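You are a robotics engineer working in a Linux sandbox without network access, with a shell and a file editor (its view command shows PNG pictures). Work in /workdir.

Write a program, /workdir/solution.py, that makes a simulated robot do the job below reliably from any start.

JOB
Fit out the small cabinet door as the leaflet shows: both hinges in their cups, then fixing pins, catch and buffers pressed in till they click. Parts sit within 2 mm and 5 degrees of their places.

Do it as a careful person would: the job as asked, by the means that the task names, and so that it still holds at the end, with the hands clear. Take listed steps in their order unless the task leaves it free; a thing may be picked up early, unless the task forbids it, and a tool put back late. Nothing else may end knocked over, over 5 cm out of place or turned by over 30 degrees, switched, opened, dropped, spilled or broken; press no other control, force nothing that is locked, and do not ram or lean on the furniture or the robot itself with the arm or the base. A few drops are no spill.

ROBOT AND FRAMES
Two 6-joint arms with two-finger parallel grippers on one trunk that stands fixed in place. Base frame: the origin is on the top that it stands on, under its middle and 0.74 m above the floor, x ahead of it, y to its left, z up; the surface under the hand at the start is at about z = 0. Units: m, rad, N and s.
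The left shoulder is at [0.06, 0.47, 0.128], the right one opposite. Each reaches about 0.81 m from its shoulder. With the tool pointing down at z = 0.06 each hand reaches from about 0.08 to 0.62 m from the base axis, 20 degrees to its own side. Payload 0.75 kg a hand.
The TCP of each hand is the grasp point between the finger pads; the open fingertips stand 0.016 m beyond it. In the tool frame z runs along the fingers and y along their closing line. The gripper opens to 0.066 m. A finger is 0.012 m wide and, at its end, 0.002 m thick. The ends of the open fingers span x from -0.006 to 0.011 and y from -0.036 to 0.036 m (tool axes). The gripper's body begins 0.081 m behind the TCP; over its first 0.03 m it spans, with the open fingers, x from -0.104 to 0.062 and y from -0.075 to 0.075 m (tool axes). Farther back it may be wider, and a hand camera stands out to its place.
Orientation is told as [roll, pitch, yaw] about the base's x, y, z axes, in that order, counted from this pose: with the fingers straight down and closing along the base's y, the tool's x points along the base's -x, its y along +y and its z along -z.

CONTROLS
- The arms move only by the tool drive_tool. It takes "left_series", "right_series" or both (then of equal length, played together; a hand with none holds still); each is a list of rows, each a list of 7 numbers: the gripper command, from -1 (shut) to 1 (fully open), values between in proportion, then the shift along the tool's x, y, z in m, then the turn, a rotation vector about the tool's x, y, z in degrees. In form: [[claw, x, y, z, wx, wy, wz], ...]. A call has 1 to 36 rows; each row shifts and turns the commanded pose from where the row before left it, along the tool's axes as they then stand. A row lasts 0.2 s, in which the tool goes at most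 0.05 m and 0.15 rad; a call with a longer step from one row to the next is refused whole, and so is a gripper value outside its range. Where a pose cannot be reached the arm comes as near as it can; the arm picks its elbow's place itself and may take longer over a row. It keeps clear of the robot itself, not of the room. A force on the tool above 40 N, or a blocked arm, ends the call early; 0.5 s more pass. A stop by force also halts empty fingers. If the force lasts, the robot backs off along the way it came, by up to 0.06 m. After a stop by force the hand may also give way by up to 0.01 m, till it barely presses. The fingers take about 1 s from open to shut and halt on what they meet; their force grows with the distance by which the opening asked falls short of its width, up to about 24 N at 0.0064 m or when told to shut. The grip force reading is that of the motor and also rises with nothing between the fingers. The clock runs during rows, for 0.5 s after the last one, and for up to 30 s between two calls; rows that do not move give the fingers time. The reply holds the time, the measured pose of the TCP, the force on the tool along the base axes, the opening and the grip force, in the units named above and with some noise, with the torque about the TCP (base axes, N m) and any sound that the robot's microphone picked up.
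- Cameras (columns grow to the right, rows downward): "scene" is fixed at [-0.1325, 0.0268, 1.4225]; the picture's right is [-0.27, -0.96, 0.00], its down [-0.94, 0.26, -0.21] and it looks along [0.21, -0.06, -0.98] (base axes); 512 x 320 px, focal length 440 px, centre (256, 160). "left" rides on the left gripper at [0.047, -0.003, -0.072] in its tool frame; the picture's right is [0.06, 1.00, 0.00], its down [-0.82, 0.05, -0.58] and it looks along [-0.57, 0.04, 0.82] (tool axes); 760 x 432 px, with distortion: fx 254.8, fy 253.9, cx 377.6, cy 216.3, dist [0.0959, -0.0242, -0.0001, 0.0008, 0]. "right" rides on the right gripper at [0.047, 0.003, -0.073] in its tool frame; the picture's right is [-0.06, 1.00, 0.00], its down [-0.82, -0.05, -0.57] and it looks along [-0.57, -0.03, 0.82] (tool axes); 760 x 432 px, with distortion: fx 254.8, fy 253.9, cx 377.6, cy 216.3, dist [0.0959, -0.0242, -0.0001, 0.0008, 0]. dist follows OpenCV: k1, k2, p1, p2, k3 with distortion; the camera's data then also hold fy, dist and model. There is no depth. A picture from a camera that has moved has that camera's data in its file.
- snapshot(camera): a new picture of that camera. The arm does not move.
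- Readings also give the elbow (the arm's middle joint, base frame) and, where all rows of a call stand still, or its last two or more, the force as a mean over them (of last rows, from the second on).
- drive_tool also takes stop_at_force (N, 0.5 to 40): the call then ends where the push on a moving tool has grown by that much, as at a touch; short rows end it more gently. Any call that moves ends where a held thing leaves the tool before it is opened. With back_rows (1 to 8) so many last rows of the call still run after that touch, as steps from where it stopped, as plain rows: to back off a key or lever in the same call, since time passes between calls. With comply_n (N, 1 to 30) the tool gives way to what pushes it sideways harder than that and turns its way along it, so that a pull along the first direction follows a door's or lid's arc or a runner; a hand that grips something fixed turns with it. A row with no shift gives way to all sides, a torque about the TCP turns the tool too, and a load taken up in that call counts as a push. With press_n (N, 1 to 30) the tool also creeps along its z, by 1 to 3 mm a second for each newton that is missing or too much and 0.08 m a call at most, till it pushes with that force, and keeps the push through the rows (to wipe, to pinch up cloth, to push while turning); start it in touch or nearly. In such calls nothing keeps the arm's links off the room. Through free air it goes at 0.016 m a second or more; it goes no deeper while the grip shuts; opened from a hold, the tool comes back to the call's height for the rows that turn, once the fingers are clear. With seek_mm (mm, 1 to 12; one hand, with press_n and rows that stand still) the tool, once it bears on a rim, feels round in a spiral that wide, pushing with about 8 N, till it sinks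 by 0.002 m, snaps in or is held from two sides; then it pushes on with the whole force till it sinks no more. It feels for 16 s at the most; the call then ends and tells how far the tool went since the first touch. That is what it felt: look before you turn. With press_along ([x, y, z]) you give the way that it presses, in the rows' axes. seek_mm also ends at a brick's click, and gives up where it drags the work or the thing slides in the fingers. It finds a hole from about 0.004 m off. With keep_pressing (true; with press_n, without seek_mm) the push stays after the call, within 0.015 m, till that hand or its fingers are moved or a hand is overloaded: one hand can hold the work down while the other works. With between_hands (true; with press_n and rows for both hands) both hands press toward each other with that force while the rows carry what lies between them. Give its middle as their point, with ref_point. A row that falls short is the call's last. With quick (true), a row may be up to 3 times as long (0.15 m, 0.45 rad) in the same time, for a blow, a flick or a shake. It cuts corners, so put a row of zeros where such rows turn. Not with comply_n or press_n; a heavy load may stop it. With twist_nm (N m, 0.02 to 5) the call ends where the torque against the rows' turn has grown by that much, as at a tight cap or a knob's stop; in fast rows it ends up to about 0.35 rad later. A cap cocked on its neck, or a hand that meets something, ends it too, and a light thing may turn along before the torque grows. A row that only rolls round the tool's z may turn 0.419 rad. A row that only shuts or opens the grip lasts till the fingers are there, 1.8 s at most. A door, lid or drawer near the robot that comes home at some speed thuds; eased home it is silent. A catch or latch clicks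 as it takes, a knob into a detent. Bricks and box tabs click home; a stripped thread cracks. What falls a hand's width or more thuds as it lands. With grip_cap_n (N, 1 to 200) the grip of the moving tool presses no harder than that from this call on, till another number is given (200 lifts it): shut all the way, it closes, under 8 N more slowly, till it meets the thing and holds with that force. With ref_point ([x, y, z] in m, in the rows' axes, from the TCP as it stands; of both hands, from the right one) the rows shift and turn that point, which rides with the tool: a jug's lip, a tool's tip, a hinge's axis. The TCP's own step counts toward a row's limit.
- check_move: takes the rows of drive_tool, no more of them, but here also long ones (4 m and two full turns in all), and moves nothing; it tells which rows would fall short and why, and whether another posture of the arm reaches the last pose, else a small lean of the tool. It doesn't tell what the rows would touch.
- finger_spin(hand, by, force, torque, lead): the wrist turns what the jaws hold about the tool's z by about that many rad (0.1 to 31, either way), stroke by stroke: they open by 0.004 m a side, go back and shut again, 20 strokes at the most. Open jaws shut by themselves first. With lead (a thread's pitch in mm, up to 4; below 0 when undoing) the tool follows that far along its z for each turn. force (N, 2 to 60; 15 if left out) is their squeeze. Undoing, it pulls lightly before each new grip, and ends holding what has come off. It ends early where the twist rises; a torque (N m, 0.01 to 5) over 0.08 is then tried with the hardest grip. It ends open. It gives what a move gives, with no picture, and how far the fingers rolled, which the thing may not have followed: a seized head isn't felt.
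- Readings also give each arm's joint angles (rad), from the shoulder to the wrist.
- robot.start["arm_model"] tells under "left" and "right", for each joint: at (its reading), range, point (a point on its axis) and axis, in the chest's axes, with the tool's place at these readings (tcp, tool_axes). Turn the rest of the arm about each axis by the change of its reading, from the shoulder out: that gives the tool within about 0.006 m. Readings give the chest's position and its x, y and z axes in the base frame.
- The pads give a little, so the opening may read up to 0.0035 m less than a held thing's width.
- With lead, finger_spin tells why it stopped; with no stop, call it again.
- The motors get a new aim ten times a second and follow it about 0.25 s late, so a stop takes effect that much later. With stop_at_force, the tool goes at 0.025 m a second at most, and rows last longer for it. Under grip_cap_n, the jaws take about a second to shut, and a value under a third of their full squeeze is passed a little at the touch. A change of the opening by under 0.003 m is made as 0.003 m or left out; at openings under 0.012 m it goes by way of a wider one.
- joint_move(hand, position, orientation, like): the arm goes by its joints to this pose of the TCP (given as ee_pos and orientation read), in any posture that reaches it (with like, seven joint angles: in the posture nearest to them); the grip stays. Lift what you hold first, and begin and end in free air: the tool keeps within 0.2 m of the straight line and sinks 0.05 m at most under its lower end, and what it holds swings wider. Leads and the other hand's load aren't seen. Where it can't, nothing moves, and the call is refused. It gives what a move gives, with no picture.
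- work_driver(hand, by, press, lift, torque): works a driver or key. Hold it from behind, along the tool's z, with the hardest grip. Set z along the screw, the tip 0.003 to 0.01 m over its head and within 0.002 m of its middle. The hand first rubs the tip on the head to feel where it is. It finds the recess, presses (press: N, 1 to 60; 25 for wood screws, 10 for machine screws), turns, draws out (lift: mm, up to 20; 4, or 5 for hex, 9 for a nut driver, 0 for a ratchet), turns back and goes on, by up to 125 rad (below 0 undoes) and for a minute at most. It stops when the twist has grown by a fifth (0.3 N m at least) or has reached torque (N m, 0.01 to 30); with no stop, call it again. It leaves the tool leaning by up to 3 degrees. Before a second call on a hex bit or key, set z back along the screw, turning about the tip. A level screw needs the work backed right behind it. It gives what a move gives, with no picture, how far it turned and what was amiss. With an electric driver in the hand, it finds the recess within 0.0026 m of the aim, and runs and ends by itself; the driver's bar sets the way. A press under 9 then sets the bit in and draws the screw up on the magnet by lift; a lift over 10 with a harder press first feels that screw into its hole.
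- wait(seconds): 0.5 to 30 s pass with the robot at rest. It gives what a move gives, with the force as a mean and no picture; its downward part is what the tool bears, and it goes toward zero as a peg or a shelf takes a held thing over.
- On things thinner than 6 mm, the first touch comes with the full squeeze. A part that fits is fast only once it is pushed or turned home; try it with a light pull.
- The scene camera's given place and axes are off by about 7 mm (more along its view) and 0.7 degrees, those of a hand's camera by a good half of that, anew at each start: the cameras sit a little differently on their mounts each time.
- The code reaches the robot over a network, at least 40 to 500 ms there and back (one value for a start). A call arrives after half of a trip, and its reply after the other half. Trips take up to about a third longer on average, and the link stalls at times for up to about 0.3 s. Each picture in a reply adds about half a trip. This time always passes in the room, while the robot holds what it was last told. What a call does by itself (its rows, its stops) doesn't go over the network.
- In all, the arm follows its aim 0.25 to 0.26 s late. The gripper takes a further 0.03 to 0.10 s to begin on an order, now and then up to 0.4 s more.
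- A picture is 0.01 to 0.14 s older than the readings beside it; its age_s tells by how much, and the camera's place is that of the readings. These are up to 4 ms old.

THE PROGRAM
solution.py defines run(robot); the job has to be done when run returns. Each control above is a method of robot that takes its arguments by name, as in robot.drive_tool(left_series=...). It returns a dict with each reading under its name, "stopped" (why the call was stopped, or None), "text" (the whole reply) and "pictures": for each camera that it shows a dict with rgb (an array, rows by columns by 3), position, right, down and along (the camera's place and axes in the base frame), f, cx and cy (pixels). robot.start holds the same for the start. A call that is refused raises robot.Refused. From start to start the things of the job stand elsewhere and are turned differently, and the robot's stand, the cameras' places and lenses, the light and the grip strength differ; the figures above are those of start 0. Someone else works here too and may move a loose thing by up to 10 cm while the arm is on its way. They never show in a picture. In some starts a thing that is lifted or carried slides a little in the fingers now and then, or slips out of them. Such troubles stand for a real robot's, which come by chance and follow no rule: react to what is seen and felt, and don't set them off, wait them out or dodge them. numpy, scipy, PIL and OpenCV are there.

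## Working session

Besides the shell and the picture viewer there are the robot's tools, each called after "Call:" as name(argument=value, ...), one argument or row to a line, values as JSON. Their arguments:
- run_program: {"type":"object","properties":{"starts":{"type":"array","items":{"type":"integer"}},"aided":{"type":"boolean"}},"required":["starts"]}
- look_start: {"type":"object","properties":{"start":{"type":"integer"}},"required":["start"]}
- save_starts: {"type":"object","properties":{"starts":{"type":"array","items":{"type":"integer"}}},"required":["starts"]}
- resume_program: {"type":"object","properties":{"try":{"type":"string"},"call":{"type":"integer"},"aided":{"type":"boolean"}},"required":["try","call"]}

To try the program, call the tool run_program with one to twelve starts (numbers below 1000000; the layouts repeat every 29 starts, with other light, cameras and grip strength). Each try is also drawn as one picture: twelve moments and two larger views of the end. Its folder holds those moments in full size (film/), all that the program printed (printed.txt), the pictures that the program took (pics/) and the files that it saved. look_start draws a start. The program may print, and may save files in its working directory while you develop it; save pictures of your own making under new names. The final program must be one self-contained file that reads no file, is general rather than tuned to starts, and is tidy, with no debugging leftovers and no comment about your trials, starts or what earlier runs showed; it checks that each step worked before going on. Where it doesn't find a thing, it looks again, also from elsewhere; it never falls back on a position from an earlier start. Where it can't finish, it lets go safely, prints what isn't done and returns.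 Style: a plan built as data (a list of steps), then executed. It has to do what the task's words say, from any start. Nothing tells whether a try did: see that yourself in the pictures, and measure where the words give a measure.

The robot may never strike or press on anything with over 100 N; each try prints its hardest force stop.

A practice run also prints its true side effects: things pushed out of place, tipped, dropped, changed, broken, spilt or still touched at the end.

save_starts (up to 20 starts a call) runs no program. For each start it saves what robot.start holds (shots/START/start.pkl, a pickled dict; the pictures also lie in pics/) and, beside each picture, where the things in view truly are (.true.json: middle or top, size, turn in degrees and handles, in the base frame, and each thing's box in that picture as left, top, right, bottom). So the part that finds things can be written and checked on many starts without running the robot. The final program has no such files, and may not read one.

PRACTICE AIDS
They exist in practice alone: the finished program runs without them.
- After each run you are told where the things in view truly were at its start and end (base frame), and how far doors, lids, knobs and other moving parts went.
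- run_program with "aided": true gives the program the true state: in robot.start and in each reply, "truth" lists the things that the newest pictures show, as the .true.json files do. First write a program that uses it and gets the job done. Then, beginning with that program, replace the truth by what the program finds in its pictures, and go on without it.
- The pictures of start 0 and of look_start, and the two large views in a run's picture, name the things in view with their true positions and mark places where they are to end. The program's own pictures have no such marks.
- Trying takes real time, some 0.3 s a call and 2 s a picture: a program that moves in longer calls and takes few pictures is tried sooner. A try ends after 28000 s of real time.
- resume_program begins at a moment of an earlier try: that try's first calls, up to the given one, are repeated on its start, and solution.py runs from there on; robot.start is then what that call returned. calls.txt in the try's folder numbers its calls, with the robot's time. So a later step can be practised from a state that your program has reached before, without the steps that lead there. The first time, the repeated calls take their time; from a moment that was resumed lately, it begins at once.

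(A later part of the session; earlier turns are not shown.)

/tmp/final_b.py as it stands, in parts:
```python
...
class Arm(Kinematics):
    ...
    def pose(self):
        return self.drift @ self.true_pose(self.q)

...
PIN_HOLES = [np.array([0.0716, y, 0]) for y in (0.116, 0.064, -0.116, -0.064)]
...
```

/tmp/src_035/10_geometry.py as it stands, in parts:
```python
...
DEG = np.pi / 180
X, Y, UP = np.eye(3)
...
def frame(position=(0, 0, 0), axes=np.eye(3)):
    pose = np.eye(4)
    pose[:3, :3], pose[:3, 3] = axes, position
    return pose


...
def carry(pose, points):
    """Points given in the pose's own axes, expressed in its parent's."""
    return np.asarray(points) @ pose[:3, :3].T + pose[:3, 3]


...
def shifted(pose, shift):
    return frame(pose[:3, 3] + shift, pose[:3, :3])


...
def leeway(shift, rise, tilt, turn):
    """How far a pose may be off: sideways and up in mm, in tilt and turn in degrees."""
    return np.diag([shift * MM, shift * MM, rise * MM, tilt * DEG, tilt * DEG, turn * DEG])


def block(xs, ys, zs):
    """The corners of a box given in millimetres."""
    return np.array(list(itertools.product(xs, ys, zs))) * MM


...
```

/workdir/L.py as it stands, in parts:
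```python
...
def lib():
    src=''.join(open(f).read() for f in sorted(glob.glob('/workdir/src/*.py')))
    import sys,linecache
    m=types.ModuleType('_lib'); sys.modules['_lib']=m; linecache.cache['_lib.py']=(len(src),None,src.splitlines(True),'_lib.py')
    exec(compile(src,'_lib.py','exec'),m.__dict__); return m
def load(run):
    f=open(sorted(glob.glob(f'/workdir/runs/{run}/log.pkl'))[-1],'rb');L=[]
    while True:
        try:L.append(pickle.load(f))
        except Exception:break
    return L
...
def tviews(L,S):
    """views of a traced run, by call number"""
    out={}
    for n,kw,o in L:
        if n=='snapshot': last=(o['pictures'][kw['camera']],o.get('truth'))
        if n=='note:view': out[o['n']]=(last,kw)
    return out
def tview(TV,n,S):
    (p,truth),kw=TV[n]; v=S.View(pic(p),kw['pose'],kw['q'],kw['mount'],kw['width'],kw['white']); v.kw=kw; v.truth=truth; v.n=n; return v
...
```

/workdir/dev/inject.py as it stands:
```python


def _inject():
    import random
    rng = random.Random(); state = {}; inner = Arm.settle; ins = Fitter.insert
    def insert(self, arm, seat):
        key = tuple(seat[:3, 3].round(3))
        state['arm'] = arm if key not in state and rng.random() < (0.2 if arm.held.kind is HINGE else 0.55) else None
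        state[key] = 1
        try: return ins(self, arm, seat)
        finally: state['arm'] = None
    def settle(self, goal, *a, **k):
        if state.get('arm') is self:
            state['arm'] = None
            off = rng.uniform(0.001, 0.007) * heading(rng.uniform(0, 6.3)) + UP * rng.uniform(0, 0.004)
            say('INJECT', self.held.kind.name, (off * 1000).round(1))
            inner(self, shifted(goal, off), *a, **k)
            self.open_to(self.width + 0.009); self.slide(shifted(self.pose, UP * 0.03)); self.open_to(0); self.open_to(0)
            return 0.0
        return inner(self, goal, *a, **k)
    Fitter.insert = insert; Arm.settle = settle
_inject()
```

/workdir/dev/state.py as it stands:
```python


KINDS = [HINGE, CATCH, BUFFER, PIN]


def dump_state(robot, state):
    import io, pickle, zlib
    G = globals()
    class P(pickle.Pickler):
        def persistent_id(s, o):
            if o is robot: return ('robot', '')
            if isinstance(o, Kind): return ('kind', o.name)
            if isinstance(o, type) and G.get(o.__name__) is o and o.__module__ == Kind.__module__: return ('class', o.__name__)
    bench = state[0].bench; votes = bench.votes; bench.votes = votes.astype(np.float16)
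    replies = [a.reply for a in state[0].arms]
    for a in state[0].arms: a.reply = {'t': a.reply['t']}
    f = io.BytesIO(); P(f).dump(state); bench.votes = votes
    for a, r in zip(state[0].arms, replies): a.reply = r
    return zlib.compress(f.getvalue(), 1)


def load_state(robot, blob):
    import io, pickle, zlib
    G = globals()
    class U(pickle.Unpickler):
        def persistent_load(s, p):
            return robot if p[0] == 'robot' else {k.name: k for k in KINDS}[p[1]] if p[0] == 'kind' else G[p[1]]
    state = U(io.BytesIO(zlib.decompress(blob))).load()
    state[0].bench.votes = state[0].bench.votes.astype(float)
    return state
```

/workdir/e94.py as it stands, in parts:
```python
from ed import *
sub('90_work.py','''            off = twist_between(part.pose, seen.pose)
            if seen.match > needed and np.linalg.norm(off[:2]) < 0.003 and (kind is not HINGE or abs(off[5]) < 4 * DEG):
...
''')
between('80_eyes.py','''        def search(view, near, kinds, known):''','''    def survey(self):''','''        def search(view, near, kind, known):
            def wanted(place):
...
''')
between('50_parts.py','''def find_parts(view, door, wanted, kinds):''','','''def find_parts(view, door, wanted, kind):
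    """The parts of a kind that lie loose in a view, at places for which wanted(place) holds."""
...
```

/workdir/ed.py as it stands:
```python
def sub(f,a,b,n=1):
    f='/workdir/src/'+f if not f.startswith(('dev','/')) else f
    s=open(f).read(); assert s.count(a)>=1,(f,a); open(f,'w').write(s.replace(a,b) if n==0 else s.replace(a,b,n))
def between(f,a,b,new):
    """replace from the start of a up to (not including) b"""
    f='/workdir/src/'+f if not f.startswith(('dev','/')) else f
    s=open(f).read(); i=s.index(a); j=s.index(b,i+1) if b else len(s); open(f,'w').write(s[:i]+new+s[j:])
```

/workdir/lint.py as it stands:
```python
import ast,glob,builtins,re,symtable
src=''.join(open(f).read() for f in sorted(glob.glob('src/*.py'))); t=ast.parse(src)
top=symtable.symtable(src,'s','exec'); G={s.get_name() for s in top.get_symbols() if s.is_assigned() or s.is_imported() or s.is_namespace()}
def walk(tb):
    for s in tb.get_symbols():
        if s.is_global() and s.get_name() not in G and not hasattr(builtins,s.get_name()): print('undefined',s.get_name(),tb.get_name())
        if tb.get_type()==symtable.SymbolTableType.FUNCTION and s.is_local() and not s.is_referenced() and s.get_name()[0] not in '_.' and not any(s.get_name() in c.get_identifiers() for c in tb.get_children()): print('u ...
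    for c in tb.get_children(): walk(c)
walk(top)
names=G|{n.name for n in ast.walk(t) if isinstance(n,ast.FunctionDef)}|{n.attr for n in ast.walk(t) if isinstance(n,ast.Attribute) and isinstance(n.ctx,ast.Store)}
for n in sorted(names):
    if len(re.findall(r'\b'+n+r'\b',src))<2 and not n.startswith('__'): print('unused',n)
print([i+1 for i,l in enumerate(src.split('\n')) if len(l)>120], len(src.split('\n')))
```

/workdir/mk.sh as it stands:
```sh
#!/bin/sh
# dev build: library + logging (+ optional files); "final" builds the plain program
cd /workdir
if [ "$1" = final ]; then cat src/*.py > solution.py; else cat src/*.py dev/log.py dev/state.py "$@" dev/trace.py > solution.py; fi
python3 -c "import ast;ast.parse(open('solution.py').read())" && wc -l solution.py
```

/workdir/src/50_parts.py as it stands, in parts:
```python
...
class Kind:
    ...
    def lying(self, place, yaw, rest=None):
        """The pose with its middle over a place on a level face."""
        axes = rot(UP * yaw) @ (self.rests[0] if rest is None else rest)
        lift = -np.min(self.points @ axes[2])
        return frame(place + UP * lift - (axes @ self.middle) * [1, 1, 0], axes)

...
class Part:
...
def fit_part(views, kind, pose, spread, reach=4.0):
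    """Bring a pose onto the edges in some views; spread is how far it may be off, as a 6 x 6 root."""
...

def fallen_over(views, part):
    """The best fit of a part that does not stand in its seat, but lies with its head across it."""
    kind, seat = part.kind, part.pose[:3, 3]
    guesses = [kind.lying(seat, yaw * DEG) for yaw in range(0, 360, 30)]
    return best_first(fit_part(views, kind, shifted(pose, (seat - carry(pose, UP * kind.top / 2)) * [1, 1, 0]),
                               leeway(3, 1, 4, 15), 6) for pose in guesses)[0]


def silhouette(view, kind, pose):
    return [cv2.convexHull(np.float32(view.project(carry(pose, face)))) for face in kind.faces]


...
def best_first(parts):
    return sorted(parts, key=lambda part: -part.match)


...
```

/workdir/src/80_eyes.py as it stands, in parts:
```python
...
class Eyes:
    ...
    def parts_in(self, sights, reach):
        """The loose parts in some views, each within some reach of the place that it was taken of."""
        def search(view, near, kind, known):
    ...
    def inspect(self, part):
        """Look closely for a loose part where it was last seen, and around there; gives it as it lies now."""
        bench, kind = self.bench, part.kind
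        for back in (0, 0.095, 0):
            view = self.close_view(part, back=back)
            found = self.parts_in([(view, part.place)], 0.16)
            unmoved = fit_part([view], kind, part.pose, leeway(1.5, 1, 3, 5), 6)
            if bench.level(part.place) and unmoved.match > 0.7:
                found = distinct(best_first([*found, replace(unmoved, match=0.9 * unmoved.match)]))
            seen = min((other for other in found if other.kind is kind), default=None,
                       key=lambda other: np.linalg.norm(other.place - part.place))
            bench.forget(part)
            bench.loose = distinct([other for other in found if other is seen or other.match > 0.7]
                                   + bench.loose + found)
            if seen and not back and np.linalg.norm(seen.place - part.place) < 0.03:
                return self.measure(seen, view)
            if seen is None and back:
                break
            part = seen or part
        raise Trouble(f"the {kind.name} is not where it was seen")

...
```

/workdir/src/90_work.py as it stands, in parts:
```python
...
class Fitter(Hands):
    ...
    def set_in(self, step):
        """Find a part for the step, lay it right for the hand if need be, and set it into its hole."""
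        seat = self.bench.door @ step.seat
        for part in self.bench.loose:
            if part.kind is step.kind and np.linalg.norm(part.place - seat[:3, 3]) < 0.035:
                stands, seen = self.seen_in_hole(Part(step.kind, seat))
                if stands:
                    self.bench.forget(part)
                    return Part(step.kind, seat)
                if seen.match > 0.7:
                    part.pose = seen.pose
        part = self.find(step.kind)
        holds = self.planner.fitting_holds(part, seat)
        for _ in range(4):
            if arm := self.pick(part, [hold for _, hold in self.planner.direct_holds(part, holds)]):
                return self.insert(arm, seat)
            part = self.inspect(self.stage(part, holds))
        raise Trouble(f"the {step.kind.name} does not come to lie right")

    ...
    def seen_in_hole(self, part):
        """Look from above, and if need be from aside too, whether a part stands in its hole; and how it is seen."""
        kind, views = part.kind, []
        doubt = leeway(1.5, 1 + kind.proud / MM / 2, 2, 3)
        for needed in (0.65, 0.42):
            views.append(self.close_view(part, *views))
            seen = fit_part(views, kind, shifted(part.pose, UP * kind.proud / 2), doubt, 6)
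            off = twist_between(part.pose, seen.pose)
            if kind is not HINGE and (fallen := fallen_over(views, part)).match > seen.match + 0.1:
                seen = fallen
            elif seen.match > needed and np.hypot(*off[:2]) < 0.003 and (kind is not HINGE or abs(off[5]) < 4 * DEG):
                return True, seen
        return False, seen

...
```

```bash
cd /workdir && cat > e95.py <<'E'
from ed import *
between('50_parts.py','''def fallen_over(views, part):''','''def silhouette(view, kind, pose):''','''def fit_beside(views, part):
    """The best fit of a part that has missed its seat, and lies or stands on the face around it."""
    kind, seat = part.kind, part.pose[:3, 3]
    poses = [kind.lying(seat, yaw * DEG) for yaw in range(0, 360, 30)] + [kind.lying(seat, 0, np.eye(3))]
    heads = [seat + step for step in block(range(-14, 15, 7), range(-14, 15, 7), [0]) if np.linalg.norm(step) < 0.016]
    guesses = [shifted(pose, (head - carry(pose, UP * kind.top / 2)) * [1, 1, 0]) for pose in poses for head in heads]
    return best_first(fit_part(views, kind, guess, leeway(3, 1, 4, 15), 6) for guess in guesses)[0]


''')
sub('90_work.py','''(fallen := fallen_over(views, part)).match > seen.match + 0.1:
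                seen = fallen''','''(astray := fit_beside(views, part)).match > seen.match + 0.1:
                seen = astray''')
sub('90_work.py','''                if seen.match > 0.7:
''','''                if seen.match > 0.6:
''')
sub('80_eyes.py','''            found = self.parts_in([(view, part.place)], 0.16)
''','''            found = [other for other in self.parts_in([(view, part.place)], 0.16)
                     if other.match > 0.5 or np.linalg.norm(other.place - part.place) < 0.03]
''')
E
python3 e95.py && python3 lint.py | tail -1 && grep -n "def block" -A4 src/10_geometry.py && sed -i 's/    fit = G\[.fit_part.\]/    beside = G["fit_beside"]\n    def new_beside(*a):\n        ctx["finding"] = True; r = beside(*a); ctx["finding"] = False; say("beside", show(r)); return r\n    G["fit_beside"] = new_beside\n&/' dev/trace.py && ./mk.sh dev/inject.py && cat > an61.py <<'E'
from L import *
S=lib(); L=load('041_start8'); TV=tviews(L,S); V=[tview(TV,n,S) for n in TV if 670<n<=676]
f=S.fit_beside(V,S.Part(S.PIN,V[0].kw['door']@S.frame(S.PIN_HOLES[3]+S.UP*0.0025))); print(f.match,f.place)
# how often would the new filter in inspect have dropped the part that was then taken
import re
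for r in sorted(glob.glob('runs/03[2-9]_*/trace.txt')):
    t=open(r).read().split('\n'); want=None
    for l in t:
        m=re.search(r' inspect\((\w+)@\[(\S+) (\S+) ',l)
        if m: want=(m[1],float(m[2]),float(m[3])); weak=[]
        if want and ' found ' in l:
            weak+=[(float(x),float(y)) for k,x,y,mm in re.findall(r'(\w+)@\[(\S+) (\S+) \S+\] m(\S+)',l) if k==want[0] and float(mm)<=0.5 and np.hypot(float(x)-want[1],float(y)-want[2])>30]
        m=re.search(r' inspect -> (\w+)@\[(\S+) (\S+) \S+\] m(\S+)',l)
        if m and any(np.hypot(float(m[2])-x,float(m[3])-y)<15 for x,y in weak): print(r,l[:80])
E
python3 an61.py
```

```text
[] 1983
104:def block(xs, ys, zs):
105-    """The corners of a box given in millimetres."""
106-    return np.array(list(itertools.product(xs, ys, zs))) * MM
107-
108-
2178 solution.py
0.7452060580253601 [ 0.35 -0.09  0.03]
runs/039_start21/trace.txt  334    560   inspect -> pin@[111.9 -89.0 6.1] m0.90 yaw-71 zx[1.0, -0.0, -0.0] 
```

Call:
run_program(
  starts=[58024,8,10,12,14,16,17,19],
  aided=true,
)

```text
start 58024: the program ran to its end; ended at 1314 s after 930 calls; force stops 0; side effects: none; picture: runs/042_start58024/film.png
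truly, at the start (base frame, m): pin-on hinge middle [0.413, 0.203, 0.015], turned -164.0 degrees; pin-on hinge middle [0.186, 0.371, 0.015], turned 116.0 degrees; fixing pin middle [0.332, -0.204, 0.006], turned -22.0 degrees; fixing pin middle [0.142, -0.35, 0.006], turned -164.0 degrees; door buffer middle [0.368, -0.24, 0.008], turned -52.0 degrees; door buffer middle [0.194, -0.059, 0.008], turned 129.0 degrees; press-in catch middle [0.325, -0.462, 0.008], turned 147.0 degrees; small cabinet door middle [0.33, -0.025, 0.009], turned -90.0 degrees; cabinet door leaflet middle [0.589, 0.04, 0.133], turned -88.0 degrees
truly, at the end (base frame, m): pin-on hinge middle [0.432, 0.065, 0.022], turned -90.0 degrees; pin-on hinge middle [0.432, -0.115, 0.021], turned -90.0 degrees; fixing pin middle [0.402, -0.142, 0.02], turned -102.0 degrees; fixing pin middle [0.402, -0.089, 0.019], turned 127.0 degrees; fixing pin middle [0.402, 0.091, 0.019], turned -166.0 degrees; fixing pin middle [0.402, 0.039, 0.019], turned -89.0 degrees; door buffer middle [0.243, -0.155, 0.019], turned 75.0 degrees; door buffer middle [0.243, 0.105, 0.019], turned 13.0 degrees; press-in catch middle [0.249, -0.025, 0.021], turned -90.0 degrees; small cabinet door middle [0.331, -0.025, 0.009], turned -90.0 degrees
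hinge 1: the hinge slipped out of the fingers
hinge 2: the hinge slipped out of the fingers
The door is fitted out.

start 8: the program ran to its end; ended at 2233 s after 1524 calls; force stops 0; side effects: none; picture: runs/042_start8/film.png
truly, at the start (base frame, m): pin-on hinge middle [0.344, 0.202, 0.015], turned 13.0 degrees; fixing pin middle [0.431, -0.286, 0.006], turned 104.0 degrees; fixing pin middle [0.397, -0.271, 0.006], turned -100.0 degrees; door buffer middle [0.275, -0.477, 0.008], turned 149.0 degrees; press-in catch middle [0.158, -0.244, 0.008], turned -96.0 degrees; small cabinet door middle [0.28, -0.025, 0.009], turned -90.0 degrees; cabinet door leaflet middle [0.55, 0.097, 0.133], turned -84.0 degrees
truly, at the end (base frame, m): pin-on hinge middle [0.382, 0.059, 0.017], turned -104.0 degrees; pin-on hinge middle [0.261, -0.037, 0.033], turned -30.0 degrees; fixing pin middle [0.135, -0.075, 0.006], turned 86.0 degrees; fixing pin middle [0.397, -0.271, 0.006], turned -100.0 degrees; door buffer middle [0.275, -0.477, 0.008], turned 149.0 degrees; press-in catch middle [0.158, -0.244, 0.008], turned -96.0 degrees; cabinet door leaflet middle [0.55, 0.097, 0.133], turned -84.0 degrees; small cabinet door middle [0.279, -0.026, 0.009], turned -90.0 degrees
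hinge 1: the hinge has moved
hinge 1: the hinge slipped out of the fingers
hinge 1: the hinge has moved
hinge 1: the hinge does not find its hole
hinge 1: the hinge does not find its hole
hinge 1: the hinge does not find its hole
hinge 1: the hinge does not find its hole
the right arm cannot reach there
hinge 1: the hinge does not find its hole
hinge 1: the hinge slipped out of the fingers
hinge 1: the hinge does not find its hole
hinge 1: the hinge does not find its hole
hinge 1: the hinge does not find its hole
Not done: hinge 1, hinge 2, fixing pin 1, fixing pin 2, fixing pin 3, fixing pin 4, catch, buffer 1, buffer 2

start 10: the program ran to its end; ended at 1978 s after 1574 calls; force stops 0; side effects: none; picture: runs/042_start10/film.png
truly, at the start (base frame, m): pin-on hinge middle [0.373, 0.217, 0.015], turned 29.0 degrees; pin-on hinge middle [0.41, 0.355, 0.015], turned -22.0 degrees; fixing pin middle [0.361, -0.378, 0.006], turned -85.0 degrees; fixing pin middle [0.073, -0.071, 0.006], turned -97.0 degrees; fixing pin middle [0.402, -0.351, 0.006], turned 1.0 degrees; door buffer middle [0.186, -0.112, 0.008], turned -21.0 degrees; door buffer middle [0.189, -0.435, 0.008], turned -6.0 degrees; press-in catch middle [0.205, -0.322, 0.008], turned -54.0 degrees; small cabinet door middle [0.33, -0.025, 0.009], turned -90.0 degrees; cabinet door leaflet middle [0.574, 0.086, 0.133], turned -90.0 degrees
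truly, at the end (base frame, m): pin-on hinge middle [0.431, 0.065, 0.022], turned -89.0 degrees; pin-on hinge middle [0.432, -0.115, 0.022], turned -90.0 degrees; fixing pin middle [0.402, -0.089, 0.019], turned -84.0 degrees; fixing pin middle [0.402, -0.141, 0.019], turned 164.0 degrees; fixing pin middle [0.401, 0.091, 0.019], turned 44.0 degrees; fixing pin middle [0.401, 0.039, 0.019], turned -119.0 degrees; door buffer middle [0.242, 0.105, 0.019], turned -30.0 degrees; door buffer middle [0.242, -0.155, 0.019], turned 4.0 degrees; press-in catch middle [0.248, -0.025, 0.021], turned -90.0 degrees; cabinet door leaflet middle [0.574, 0.086, 0.133], turned -90.0 degrees; small cabinet door middle [0.33, -0.025, 0.009], turned -90.0 degrees
hinge 2: the hinge has moved
fixing pin 1: the pin slipped out of the fingers
fixing pin 2: the pin slipped out of the fingers
fixing pin 2: the pin is not where it was seen
fixing pin 4: the pin slipped out of the fingers
catch: the catch slipped out of the fingers
buffer 2: the buffer slipped out of the fingers
buffer 2: the buffer is not where it was seen
buffer 2: the buffer is not where it was seen
buffer 2: the buffer is not where it was seen
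buffer 2: the buffer is not where it was seen
buffer 2: the buffer is not where it was seen
buffer 2: the buffer is not where it was seen
buffer 2: the buffer is not where it was seen
The door is fitted out.

start 12: the program ran to its end; ended at 1640 s after 1236 calls; force stops 0; side effects: none; picture: runs/042_start12/film.png
truly, at the start (base frame, m): pin-on hinge middle [0.076, 0.234, 0.015], turned -130.0 degrees; pin-on hinge middle [0.276, 0.278, 0.013], turned -56.0 degrees; fixing pin middle [0.352, -0.306, 0.006], turned -154.0 degrees; fixing pin middle [0.228, -0.452, 0.006], turned -45.0 degrees; door buffer middle [0.248, -0.403, 0.008], turned 37.0 degrees; press-in catch middle [0.137, -0.216, 0.008], turned 27.0 degrees; fittings box leaflet middle [0.509, 0.87, 0.133], turned -90.0 degrees
truly, at the end (base frame, m): pin-on hinge middle [0.382, 0.115, 0.022], turned -90.0 degrees; pin-on hinge middle [0.382, -0.065, 0.021], turned -90.0 degrees; fixing pin middle [0.352, 0.089, 0.019], turned -90.0 degrees; fixing pin middle [0.352, -0.091, 0.02], turned 115.0 degrees; fixing pin middle [0.358, -0.047, 0.028], turned 31.0 degrees; door buffer middle [0.248, -0.403, 0.008], turned 37.0 degrees; press-in catch middle [0.137, -0.216, 0.008], turned 27.0 degrees; small cabinet door middle [0.28, 0.025, 0.009], turned -90.0 degrees
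fixing pin 2: the pin slipped out of the fingers
fixing pin 3: the pin slipped out of the fingers
fixing pin 4: the pin slipped out of the fingers
fixing pin 4: the pin is not where it was seen
fixing pin 4: the pin is not where it was seen
fixing pin 4: the pin is not where it was seen
fixing pin 4: the pin is not where it was seen
fixing pin 4: the pin is not where it was seen
fixing pin 4: the pin is not where it was seen
fixing pin 4: the pin is not where it was seen
fixing pin 4: the pin is not where it was seen
fixing pin 4: the pin is not where it was seen
fixing pin 4: the pin is not where it was seen
fixing pin 4: the pin is not where it was seen
Not done: fixing pin 4, catch, buffer 1, buffer 2

start 14: the program ran to its end; ended at 2752 s after 2064 calls; force stops 15, the hardest at 50 N; side effects: fitout buffer1 on the floor; picture: runs/042_start14/film.png
truly, at the start (base frame, m): pin-on hinge middle [0.335, 0.208, 0.013], turned -117.0 degrees; pin-on hinge middle [0.183, 0.372, 0.015], turned 125.0 degrees; fixing pin middle [0.38, -0.216, 0.006], turned -175.0 degrees; fixing pin middle [0.344, -0.468, 0.006], turned 74.0 degrees; fixing pin middle [0.394, -0.294, 0.006], turned 126.0 degrees; door buffer middle [0.274, -0.247, 0.008], turned -107.0 degrees; press-in catch middle [0.301, -0.429, 0.008], turned 95.0 degrees; fittings box leaflet middle [0.558, 0.82, 0.133], turned -90.0 degrees; small cabinet door middle [0.33, -0.025, 0.009], turned -90.0 degrees
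truly, at the end (base frame, m): pin-on hinge middle [0.431, 0.066, 0.021], turned -89.0 degrees; pin-on hinge middle [0.431, -0.114, 0.022], turned -90.0 degrees; fixing pin middle [0.401, 0.04, 0.019], turned -167.0 degrees; door buffer middle [0.241, 0.105, 0.019], turned -87.0 degrees; press-in catch middle [0.248, -0.025, 0.021], turned -90.0 degrees; small cabinet door middle [0.33, -0.024, 0.009], turned -90.0 degrees
hinge 1: the left arm was stopped on its way
the hinge slipped out of the fingers
buffer 1: the buffer slipped out of the fingers
buffer 1: the buffer is not where it was seen
buffer 1: the buffer does not find its hole
buffer 1: the buffer does not stand in its hole
buffer 1: the buffer does not stand in its hole
buffer 1: the buffer does not stand in its hole
buffer 2: no loose buffer is to be seen
buffer 2: no loose buffer is to be seen
buffer 2: no loose buffer is to be seen
buffer 2: no loose buffer is to be seen
buffer 2: no loose buffer is to be seen
buffer 2: no loose buffer is to be seen
buffer 2: no loose buffer is to be seen
buffer 2: no loose buffer is to be seen
buffer 2: no loose buffer is to be seen
buffer 2: no loose buffer is to be seen
buffer 2: no loose buffer is to be seen
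buffer 2: no loose buffer is to be seen
Not done: buffer 2

start 16: the program ran to its end; ended at 1904 s after 1437 calls; force stops 0; side effects: none; picture: runs/042_start16/film.png
truly, at the start (base frame, m): pin-on hinge middle [0.297, 0.299, 0.015], turned 42.0 degrees; pin-on hinge middle [0.23, 0.474, 0.015], turned 71.0 degrees; fixing pin middle [0.144, -0.011, 0.006], turned -165.0 degrees; fixing pin middle [0.339, -0.199, 0.006], turned 105.0 degrees; door buffer middle [0.292, -0.154, 0.008], turned 82.0 degrees; press-in catch middle [0.331, -0.391, 0.008], turned 157.0 degrees; fittings box leaflet middle [0.509, 0.87, 0.133], turned -90.0 degrees
truly, at the end (base frame, m): pin-on hinge middle [0.381, -0.065, 0.022], turned -92.0 degrees; pin-on hinge middle [0.381, 0.115, 0.022], turned -90.0 degrees; fixing pin middle [0.404, 0.17, 0.015], turned 11.0 degrees; fixing pin middle [0.351, -0.091, 0.019], turned -149.0 degrees; door buffer middle [0.292, -0.154, 0.008], turned 82.0 degrees; press-in catch middle [0.331, -0.391, 0.008], turned 157.0 degrees; small cabinet door middle [0.28, 0.025, 0.009], turned -90.0 degrees; cabinet door leaflet middle [0.509, 0.038, 0.133], turned -87.0 degrees
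fixing pin 1: the pin slipped out of the fingers
fixing pin 1: the pin is not where it was seen
fixing pin 4: no loose pin is to be seen
fixing pin 4: no loose pin is to be seen
fixing pin 4: no loose pin is to be seen
fixing pin 4: no loose pin is to be seen
fixing pin 4: the pin is not where it was seen
fixing pin 4: no loose pin is to be seen
fixing pin 4: no loose pin is to be seen
fixing pin 4: no loose pin is to be seen
fixing pin 4: no loose pin is to be seen
fixing pin 4: no loose pin is to be seen
fixing pin 4: no loose pin is to be seen
fixing pin 4: no loose pin is to be seen
Not done: fixing pin 4, catch, buffer 1, buffer 2

start 17: the program ran to its end; ended at 1522 s after 933 calls; force stops 0; side effects: none; picture: runs/042_start17/film.png
truly, at the start (base frame, m): pin-on hinge middle [0.384, 0.224, 0.015], turned -118.0 degrees; pin-on hinge middle [0.219, 0.431, 0.015], turned -48.0 degrees; fixing pin middle [0.384, -0.211, 0.006], turned -30.0 degrees; fixing pin middle [0.186, -0.287, 0.006], turned 76.0 degrees; fixing pin middle [0.381, -0.34, 0.006], turned -165.0 degrees; fixing pin middle [0.102, -0.121, 0.006], turned 60.0 degrees; door buffer middle [0.389, -0.43, 0.008], turned 105.0 degrees; door buffer middle [0.178, -0.129, 0.008], turned -164.0 degrees; press-in catch middle [0.296, -0.483, 0.008], turned -17.0 degrees; small cabinet door middle [0.33, -0.025, 0.009], turned -90.0 degrees; cabinet door leaflet middle [0.59, 0.015, 0.133], turned -100.0 degrees
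truly, at the end (base frame, m): pin-on hinge middle [0.432, -0.114, 0.021], turned -87.0 degrees; pin-on hinge middle [0.431, 0.065, 0.022], turned -90.0 degrees; fixing pin middle [0.457, -0.141, 0.014], turned -140.0 degrees; door buffer middle [0.389, -0.43, 0.008], turned 105.0 degrees; door buffer middle [0.178, -0.129, 0.008], turned -164.0 degrees; press-in catch middle [0.296, -0.483, 0.008], turned -17.0 degrees; small cabinet door middle [0.33, -0.025, 0.009], turned -90.0 degrees
hinge 2: the hinge slipped out of the fingers
fixing pin 2: the pin slipped out of the fingers
fixing pin 2: the pin is not where it was seen
fixing pin 3: the pin slipped out of the fingers
fixing pin 3: the pin is not where it was seen
fixing pin 3: the pin is not where it was seen
fixing pin 3: the pin is not where it was seen
fixing pin 3: the pin is not where it was seen
fixing pin 3: the pin is not where it was seen
fixing pin 3: the pin is not where it was seen
fixing pin 3: the pin is not where it was seen
fixing pin 3: the pin is not where it was seen
fixing pin 3: the pin is not where it was seen
fixing pin 3: the pin is not where it was seen
fixing pin 3: the pin is not where it was seen
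Not done: fixing pin 3, fixing pin 4, catch, buffer 1, buffer 2

start 19: the program ran to its end; ended at 2148 s after 1448 calls; force stops 0; side effects: none; picture: runs/042_start19/film.png
truly, at the start (base frame, m): pin-on hinge middle [0.281, 0.274, 0.013], turned -42.0 degrees; pin-on hinge middle [0.104, 0.246, 0.015], turned 51.0 degrees; fixing pin middle [0.386, -0.175, 0.006], turned 18.0 degrees; fixing pin middle [0.336, -0.214, 0.006], turned -59.0 degrees; fixing pin middle [0.244, -0.201, 0.006], turned 89.0 degrees; door buffer middle [0.261, -0.16, 0.008], turned -36.0 degrees; door buffer middle [0.155, -0.361, 0.008], turned -105.0 degrees; press-in catch middle [0.128, -0.248, 0.008], turned -99.0 degrees; small cabinet door middle [0.28, 0.025, 0.009], turned -90.0 degrees; cabinet door leaflet middle [0.545, -0.002, 0.133], turned -81.0 degrees
truly, at the end (base frame, m): pin-on hinge middle [0.381, -0.065, 0.021], turned -90.0 degrees; pin-on hinge middle [0.381, 0.115, 0.022], turned -90.0 degrees; fixing pin middle [0.41, 0.111, 0.006], turned -92.0 degrees; fixing pin middle [0.351, 0.141, 0.02], turned -165.0 degrees; fixing pin middle [0.351, 0.089, 0.019], turned -59.0 degrees; door buffer middle [0.261, -0.16, 0.008], turned -36.0 degrees; door buffer middle [0.155, -0.361, 0.008], turned -105.0 degrees; press-in catch middle [0.128, -0.248, 0.008], turned -99.0 degrees; small cabinet door middle [0.28, 0.025, 0.009], turned -90.0 degrees
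hinge 1: the hinge slipped out of the fingers
fixing pin 1: the pin slipped out of the fingers
fixing pin 1: the pin is not where it was seen
fixing pin 1: the hinge does not stand in its hole
hinge 1: the hinge has moved
fixing pin 1: the fingers did not close on the pin as they should
fixing pin 2: no hand gets at the pin
fixing pin 2: the pin slipped out of the fingers
fixing pin 2: the pin is not where it was seen
fixing pin 2: the pin is not where it was seen
fixing pin 2: the pin does not come to lie right
fixing pin 3: the left arm cannot reach there
fixing pin 3: no hand gets at the pin
fixing pin 3: the left arm cannot reach there
fixing pin 3: the left arm cannot reach there
fixing pin 3: the left arm cannot reach there
fixing pin 3: no hand gets at the pin
fixing pin 3: the pin is not where it was seen
fixing pin 3: the pin is not where it was seen
fixing pin 3: the pin is not where it was seen
fixing pin 3: the pin is not where it was seen
fixing pin 3: the pin is not where it was seen
fixing pin 3: the pin is not where it was seen
Not done: fixing pin 3, fixing pin 4, catch, buffer 1, buffer 2
```

```bash
cd /workdir; for s in 58024 8 10 12 14 16 17 19; do echo "$s: $(grep -c INJECT runs/042_start$s/trace.txt)"; done | tr '\n' ' '; echo; n=$(grep "INJECT buffer" runs/042_start14/trace.txt | head -1 | awk '{print $1}'); awk -v a=$n '$1>=a && $1<=a+420' runs/042_start14/trace.txt | grep "INJECT\|beside\|seen_in_hole\|!! fit\|inspect\|stopped in\|pick ->\|push(\|insert" | grep -v "!! inspect" | sed 's/  */ /g; s/stopped in row.*passed its limit at/LIMIT/; s/(the readings.*//' | cut -c1-140 | head -48
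```

```text
58024: 2 8: 1 10: 5 12: 3 14: 1 16: 1 17: 3 19: 3 
 752 1132 INJECT buffer [2.1 1.7 2.6]
 760 1142 !! insert the buffer slipped out of the fingers
 760 1142 !! fit the buffer slipped out of the fingers
 762 1146 seen_in_hole(buffer@[236.9 107.9 18.8] m0.00 yaw1 zx[0.0, 0.0, 1.0])
 766 1151 beside buffer@[237.5 110.7 27.7] m0.69 yaw7 zx[0.01, -0.12, 0.99]
 769 1159 beside buffer@[241.3 109.8 23.5] m0.41 yaw-59 zx[1.0, -0.02, 0.06]
 769 1159 seen_in_hole -> <2:False buffer@[238.7 110.9 22.0] m0.38 yaw1 zx[0.0, -0.04, 1.0]> 
 769 1159 inspect(buffer@[249.3 109.9 25.5] m1.00 yaw0 zx[1.0, 0.0, 0.0])
 775 1170 !! fit the buffer is not where it was seen
 777 1174 inspect(buffer@[194.1 -354.2 7.4] m0.94 yaw-213 zx[1.0, 0.01, 0.03])
 783 1182 inspect -> buffer@[194.6 -354.9 7.6] m0.85 yaw-213 zx[1.0, -0.0, -0.0] 
 794 1204 pick -> right[197.5 -356.8 48.2] w13.6 F[0.7, -1.2, -2.8] 
 803 1223 inspect(buffer@[317.8 -19.3 25.8] m1.00 yaw-104 zx[1.0, 0.0, 0.0])
 808 1227 inspect -> buffer@[312.9 -17.4 25.5] m0.87 yaw-104 zx[1.0, 0.0, -0.0] 
 821 1248 pick -> left[316.5 -10.2 68.5] w13.3 F[-0.5, -0.3, -2.0] 
 821 1248 insert(left[316.5 -10.2 68.5] w13.3 F[-0.5, -0.3, -2.0], [236.9 107.9 18.0] az-179 t0)
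 834 1267 drive 5 False left[249.7 104.2 45.4] w13.3 F[-0.5, 1.6, 4.0] ['LIMIT 41 N 
 842 1279 drive 8 False left[249.7 103.8 45.5] w13.3 F[0.5, 2.0, 3.1] ['LIMIT 43 N 
 852 1292 drive 4 False left[250.0 103.5 45.2] w13.3 F[-0.1, 2.1, 2.3] ['LIMIT 41 N 
 862 1304 drive 4 False left[250.3 103.4 45.1] w13.3 F[1.8, 0.1, 4.3] ['LIMIT 42 N 
 870 1314 drive 4 False left[248.3 104.5 45.3] w13.3 F[-0.9, 1.8, 4.0] ['LIMIT 44 N 
 881 1328 drive 4 False left[247.7 105.0 45.7] w13.3 F[-0.8, 1.5, 3.2] ['LIMIT 42 N 
 895 1345 drive 4 False left[250.6 102.9 45.0] w13.3 F[-0.6, 2.5, 3.5] ['LIMIT 50 N 
 903 1356 drive 7 False left[249.7 103.5 45.1] w13.3 F[0.9, 2.0, 4.2] ['LIMIT 45 N 
 912 1367 drive 4 False left[249.6 104.4 45.4] w13.3 F[0.6, 1.7, 4.7] ['LIMIT 44 N 
 923 1380 drive 4 False left[249.7 106.4 45.8] w13.3 F[-2.2, 1.1, 1.1] ['LIMIT 44 N 
 932 1392 drive 4 False left[247.9 106.2 45.7] w13.3 F[-0.5, 0.6, 3.0] ['LIMIT 40 N 
 944 1407 drive 7 False left[249.8 105.9 45.5] w13.3 F[-1.0, 1.2, 2.9] ['LIMIT 43 N 
 946 1410 !! insert the buffer does not find its hole
 946 1410 !! fit the buffer does not find its hole
 960 1436 inspect(buffer@[315.6 -24.5 26.9] m1.00 yaw-119 zx[1.0, 0.0, -0.01])
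 966 1445 inspect -> buffer@[317.1 -22.4 25.5] m0.67 yaw-120 zx[1.0, -0.0, -0.0] 
 981 1469 pick -> left[320.6 -14.6 63.2] w13.3 F[-0.7, 0.3, -1.8] 
 981 1469 insert(left[320.6 -14.6 63.2] w13.3 F[-0.7, 0.3, -1.8], [236.9 107.9 18.0] az-179 t0)
 991 1485 drive 4 False left[244.5 103.8 46.3] w13.3 F[-1.6, 0.9, 2.2] ['LIMIT 44 N 
1000 1496 drive 4 False left[245.2 104.8 46.6] w13.3 F[-1.0, 0.2, 1.9] ['LIMIT 41 N 
1010 1509 drive 4 False left[249.1 104.6 47.3] w13.3 F[-2.8, 1.4, 2.2] ['LIMIT 45 N 
1023 1526 drive 5 False left[242.3 106.1 31.9] w13.3 F[-0.8, 0.7, -1.3] ["stopped in row 4 (left hand): the force on the tool changed by as 
1026 1530 insert -> buffer@[236.9 107.9 18.8] m0.00 yaw1 zx[0.0, 0.0, 1.0] left[243.1 107.2 56.9] w22.4 F[-0.5, 0.6, -2.1]
1041 1546 push([3.0 0.0 16.0], 28) -> [237.0 107.3 31.7] left[240.2 108.1 48.5] w0.0 F[-1.1, 2.6, 2.0]
1042 1547 seen_in_hole(buffer@[236.9 107.9 18.8] m0.00 yaw1 zx[0.0, 0.0, 1.0])
1046 1551 beside buffer@[232.9 106.4 27.9] m0.85 yaw-1 zx[0.09, 0.08, 0.99]
1049 1558 beside buffer@[232.8 106.7 23.5] m0.60 yaw7 zx[0.17, 0.12, 0.98]
1049 1558 seen_in_hole -> <2:False buffer@[232.2 106.2 21.3] m0.66 yaw-0 zx[0.02, 0.02, 1.0]> 
1049 1558 !! fit the buffer does not stand in its hole
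1052 1570 seen_in_hole(buffer@[236.9 107.9 18.8] m0.00 yaw1 zx[0.0, 0.0, 1.0])
1055 1578 beside buffer@[235.9 106.7 24.8] m0.88 yaw12 zx[1.0, -0.02, -0.03]
1058 1585 beside buffer@[235.9 106.5 24.4] m0.74 yaw-2 zx[0.12, 0.07, 0.99]
```

```bash
cd /workdir && for s in 12 17; do echo == $s; n=$(grep "INJECT pin" runs/042_start$s/trace.txt | tail -1 | awk '{print $1}'); awk -v a=$n '$1>=a && $1<=a+110' runs/042_start$s/trace.txt | grep "INJECT\|beside\|seen_in_hole ->\|!! fit\|inspect\|fit pin\|loose pin\|found pin" | grep -v "!! inspect" | sed 's/  */ /g' | cut -c1-130 | head -20; done; echo == 8;  n=$(grep "INJECT hinge" runs/042_start8/trace.txt | head -1 | awk '{print $1}'); awk -v a=$n '$1>=a && $1<=a+50' runs/042_start8/trace.txt | grep "INJECT\|seen_in_hole ->\|!! fit\|inspect\|fit hinge\|found hinge\|pick" | sed 's/  */ /g' | cut -c1-130 | head -24
```

```text
== 12
 607 946 fit pin@[349.8 -42.8 44.9] m0.26 yaw-151 zx[0.01, -0.0, 1.0] moved [-0.1 0.0 0.3] [-0.3, 0.3, 0.0]
 607 946 INJECT pin [-2.3 0.1 2.5]
 619 960 !! fit the pin slipped out of the fingers
 626 975 fit pin@[351.2 -45.5 26.1] m0.37 yaw-1 zx[-0.0, 0.01, 1.0] moved [0.5 -2.6 3.6] [0.6, 0.1, 0.1]
 626 975 beside pin@[356.8 -51.2 26.4] m0.72 yaw-168 zx[1.0, -0.01, -0.07]
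 629 982 fit pin@[353.2 -45.4 19.4] m0.43 yaw-1 zx[0.01, 0.01, 1.0] moved [2.5 -2.5 -3.1] [0.5, -0.8, -0.4]
 629 982 beside pin@[355.5 -51.5 27.2] m0.54 yaw-168 zx[0.99, -0.03, -0.16]
 629 982 seen_in_hole -> <2:False pin@[355.5 -51.5 27.2] m0.54 yaw-168 zx[0.99, -0.03, -0.16]> 
 629 982 inspect(pin@[339.8 -50.2 24.0] m1.00 yaw0 zx[1.0, 0.0, 0.0])
 632 990 fit pin@[339.6 -50.9 24.0] m0.08 yaw-2 zx[1.0, -0.0, -0.0] moved [-0.2 -0.8 -0.0] [-0.0, -0.0, -2.4]
 635 993 fit pin@[339.7 -51.0 24.0] m0.12 yaw-2 zx[1.0, -0.0, -0.0] moved [-0.1 -0.9 0.0] [-0.0, -0.0, -2.1]
 635 993 !! fit the pin is not where it was seen
 696 1060 loose pin@[356.7 -48.1 23.9] m0.72 yaw-202 zx[1.0, -0.0, 0.02]
 696 1060 inspect(pin@[356.7 -48.1 23.9] m0.72 yaw-202 zx[1.0, -0.0, 0.02])
 699 1071 fit pin@[357.8 -47.0 24.0] m0.36 yaw-209 zx[1.0, -0.0, -0.01] moved [1.0 1.0 0.1] [0.9, 1.8, -6.8]
 702 1074 fit pin@[357.8 -47.7 23.9] m0.42 yaw-209 zx[1.0, -0.0, 0.03] moved [1.0 0.3 0.0] [-0.0, -0.2, -6.9]
 702 1074 !! fit the pin is not where it was seen
== 17
 611 1034 fit pin@[405.6 -140.8 45.4] m0.36 yaw-165 zx[0.01, -0.01, 1.0] moved [0.7 -0.2 0.1] [0.0, 0.2, 0.0]
 611 1034 INJECT pin [-3.1 1.2 3.1]
 623 1051 !! fit the pin slipped out of the fingers
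 629 1066 seen_in_hole -> <2:True hinge@[436.0 -116.0 21.8] m0.68 yaw3 zx[0.01, -0.03, 1.0]> 
 632 1070 fit pin@[406.2 -142.0 19.8] m0.36 yaw0 zx[-0.02, -0.01, 1.0] moved [0.1 0.4 -2.6] [-0.5, 1.0, 0.3]
 632 1070 beside pin@[409.7 -141.0 26.2] m0.53 yaw-256 zx[1.0, -0.01, 0.02]
 635 1077 fit pin@[406.2 -141.9 19.6] m0.27 yaw0 zx[-0.0, -0.01, 1.0] moved [0.1 0.4 -2.9] [-0.6, 0.2, 0.3]
 635 1077 beside pin@[407.5 -135.2 27.3] m0.39 yaw85 zx[1.0, -0.02, 0.03]
 635 1077 seen_in_hole -> <2:False pin@[407.5 -135.2 27.3] m0.39 yaw85 zx[1.0, -0.02, 0.03]> 
 635 1077 inspect(pin@[391.7 -145.4 24.0] m1.00 yaw0 zx[1.0, 0.0, 0.0])
 638 1086 found pin@[465.1 -140.4 5.9] m0.42 yaw42 zx[1.0, -0.0, 0.02]
 638 1086 fit pin@[390.6 -144.9 24.0] m0.06 yaw2 zx[1.0, 0.0, -0.0] moved [-1.1 0.5 -0.0] [0.0, -0.1, 1.6]
 641 1090 found pin@[465.3 -142.6 5.9] m0.68 yaw16 zx[1.0, 0.0, 0.03]
 641 1090 fit pin@[391.1 -145.2 24.0] m0.08 yaw0 zx[1.0, 0.0, 0.0] moved [-0.6 0.2 -0.0] [0.0, 0.0, 0.0]
 645 1095 found pin@[461.0 -143.0 6.4] m0.41 yaw15 zx[1.0, 0.0, -0.05]
 645 1095 fit pin@[463.8 -142.0 5.9] m0.52 yaw17 zx[1.0, 0.0, 0.07] moved [-1.5 0.6 -0.1] [-0.6, 2.2, 1.0]
 645 1095 !! fit the pin is not where it was seen
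 651 1110 seen_in_hole -> <2:True hinge@[436.0 -116.1 21.8] m0.69 yaw3 zx[0.0, -0.03, 1.0]> 
 651 1110 inspect(pin@[166.5 437.8 5.9] m0.54 yaw75 zx[1.0, -0.0, 0.01])
 657 1120 fit pin@[167.2 437.4 5.8] m0.28 yaw74 zx[1.0, -0.0, 0.01] moved [0.7 -0.4 -0.1] [0.2, -0.2, -0.4]
== 8
 176 314 fit hinge@[372.7 67.3 44.4] m0.61 yaw-0 zx[-0.01, 0.02, 1.0] moved [-0.2 0.1 -0.5] [0.8, -0.1, -0.2]
 176 314 INJECT hinge [-3.7 -4.5 3.4]
 188 329 !! fit the hinge slipped out of the fingers
 194 341 fit hinge@[377.3 68.9 21.4] m0.21 yaw2 zx[0.03, 0.01, 1.0] moved [3.2 2.0 -0.3] [0.9, -1.5, 1.9]
 198 352 fit hinge@[375.6 68.6 21.7] m0.27 yaw1 zx[-0.03, 0.03, 1.0] moved [1.5 1.6 0.1] [1.7, 1.6, 0.5]
 198 352 seen_in_hole -> <2:False hinge@[375.6 68.6 21.7] m0.27 yaw1 zx[-0.03, 0.03, 1.0]> 
 198 352 inspect(hinge@[376.4 63.7 33.1] m1.00 yaw0 zx[0.0, 0.0, 1.0])
 201 354 found hinge@[378.4 65.1 33.5] m0.56 yaw-8 zx[0.05, -0.04, 1.0]
 201 354 fit hinge@[376.4 63.2 35.8] m0.21 yaw-2 zx[0.13, -0.08, 0.99] moved [-0.0 -0.5 2.6] [-4.4, -7.6, -1.3]
 204 361 fit hinge@[378.1 65.1 30.3] m0.42 yaw-8 zx[0.02, -0.05, 1.0] moved [-0.3 -0.1 -3.2] [-0.7, 1.3, -0.1]
 204 361 fit hinge@[378.1 65.1 30.3] m0.42 yaw-8 zx[0.02, -0.05, 1.0] moved [-0.3 -0.1 -2.8] [-3.2, -0.9, -0.0]
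 204 361 fit hinge@[378.3 64.6 30.2] m0.41 yaw-9 zx[-0.44, -0.1, 0.89] moved [-0.0 -0.5 -2.9] [-5.1, 3.2, -0.9]
 204 361 inspect -> hinge@[378.1 65.1 30.3] m0.42 yaw-8 zx[0.02, -0.05, 1.0] 
 204 361 pick(hinge@[378.1 65.1 30.3] m0.42 yaw-8 zx[0.02, -0.05, 1.0], <4:hold(left (23, 0, 13) w16.2 f1 l26 g6.5)>)
 210 373 fit hinge@[377.5 65.9 28.7] m0.18 yaw-7 zx[0.01, -0.05, 1.0] moved [-0.6 0.8 -1.7] [0.2, 0.6, 0.8]
 210 373 !! pick the hinge has moved
 210 373 !! fit the hinge has moved
 216 382 fit hinge@[374.4 65.3 21.7] m0.30 yaw-4 zx[0.12, -0.03, 0.99] moved [0.3 -1.6 0.1] [-1.8, -6.9, -3.7]
 219 386 fit hinge@[376.0 64.7 19.6] m0.33 yaw-6 zx[0.04, -0.12, 0.99] moved [1.9 -2.3 -2.0] [-7.1, -2.2, -6.0]
 219 386 seen_in_hole -> <2:False hinge@[376.0 64.7 19.6] m0.33 yaw-6 zx[0.04, -0.12, 0.99]> 
 219 386 inspect(hinge@[338.2 202.7 14.3] m0.78 yaw-257 zx[-0.05, 0.01, 1.0])
 222 390 found hinge@[340.9 255.9 15.2] m0.75 yaw-262 zx[-0.43, 0.01, 0.9]
 222 390 fit hinge@[338.2 204.8 13.5] m0.07 yaw-259 zx[-0.12, 0.01, 0.99] moved [-0.0 2.0 -0.8] [-3.6, -0.8, -1.7]
 225 392 found hinge@[341.2 255.7 14.9] m0.85 yaw-263 zx[-0.41, 0.01, 0.91]
```

```bash
cd /workdir && ./mk.sh final && md5sum solution.py && cp solution.py /tmp/final_c.py && python3 lint.py | tail -1; awk 'length>120' solution.py | wc -l; grep -c -i "truth\|inject\|debug\|trial\|open(" solution.py; diff /tmp/final_b.py solution.py | grep -c '^[<>]'
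```

```text
1982 solution.py
4a2daae74e5b935938f18f7fa8e21c4a  solution.py
[] 1983
0
0
83
```

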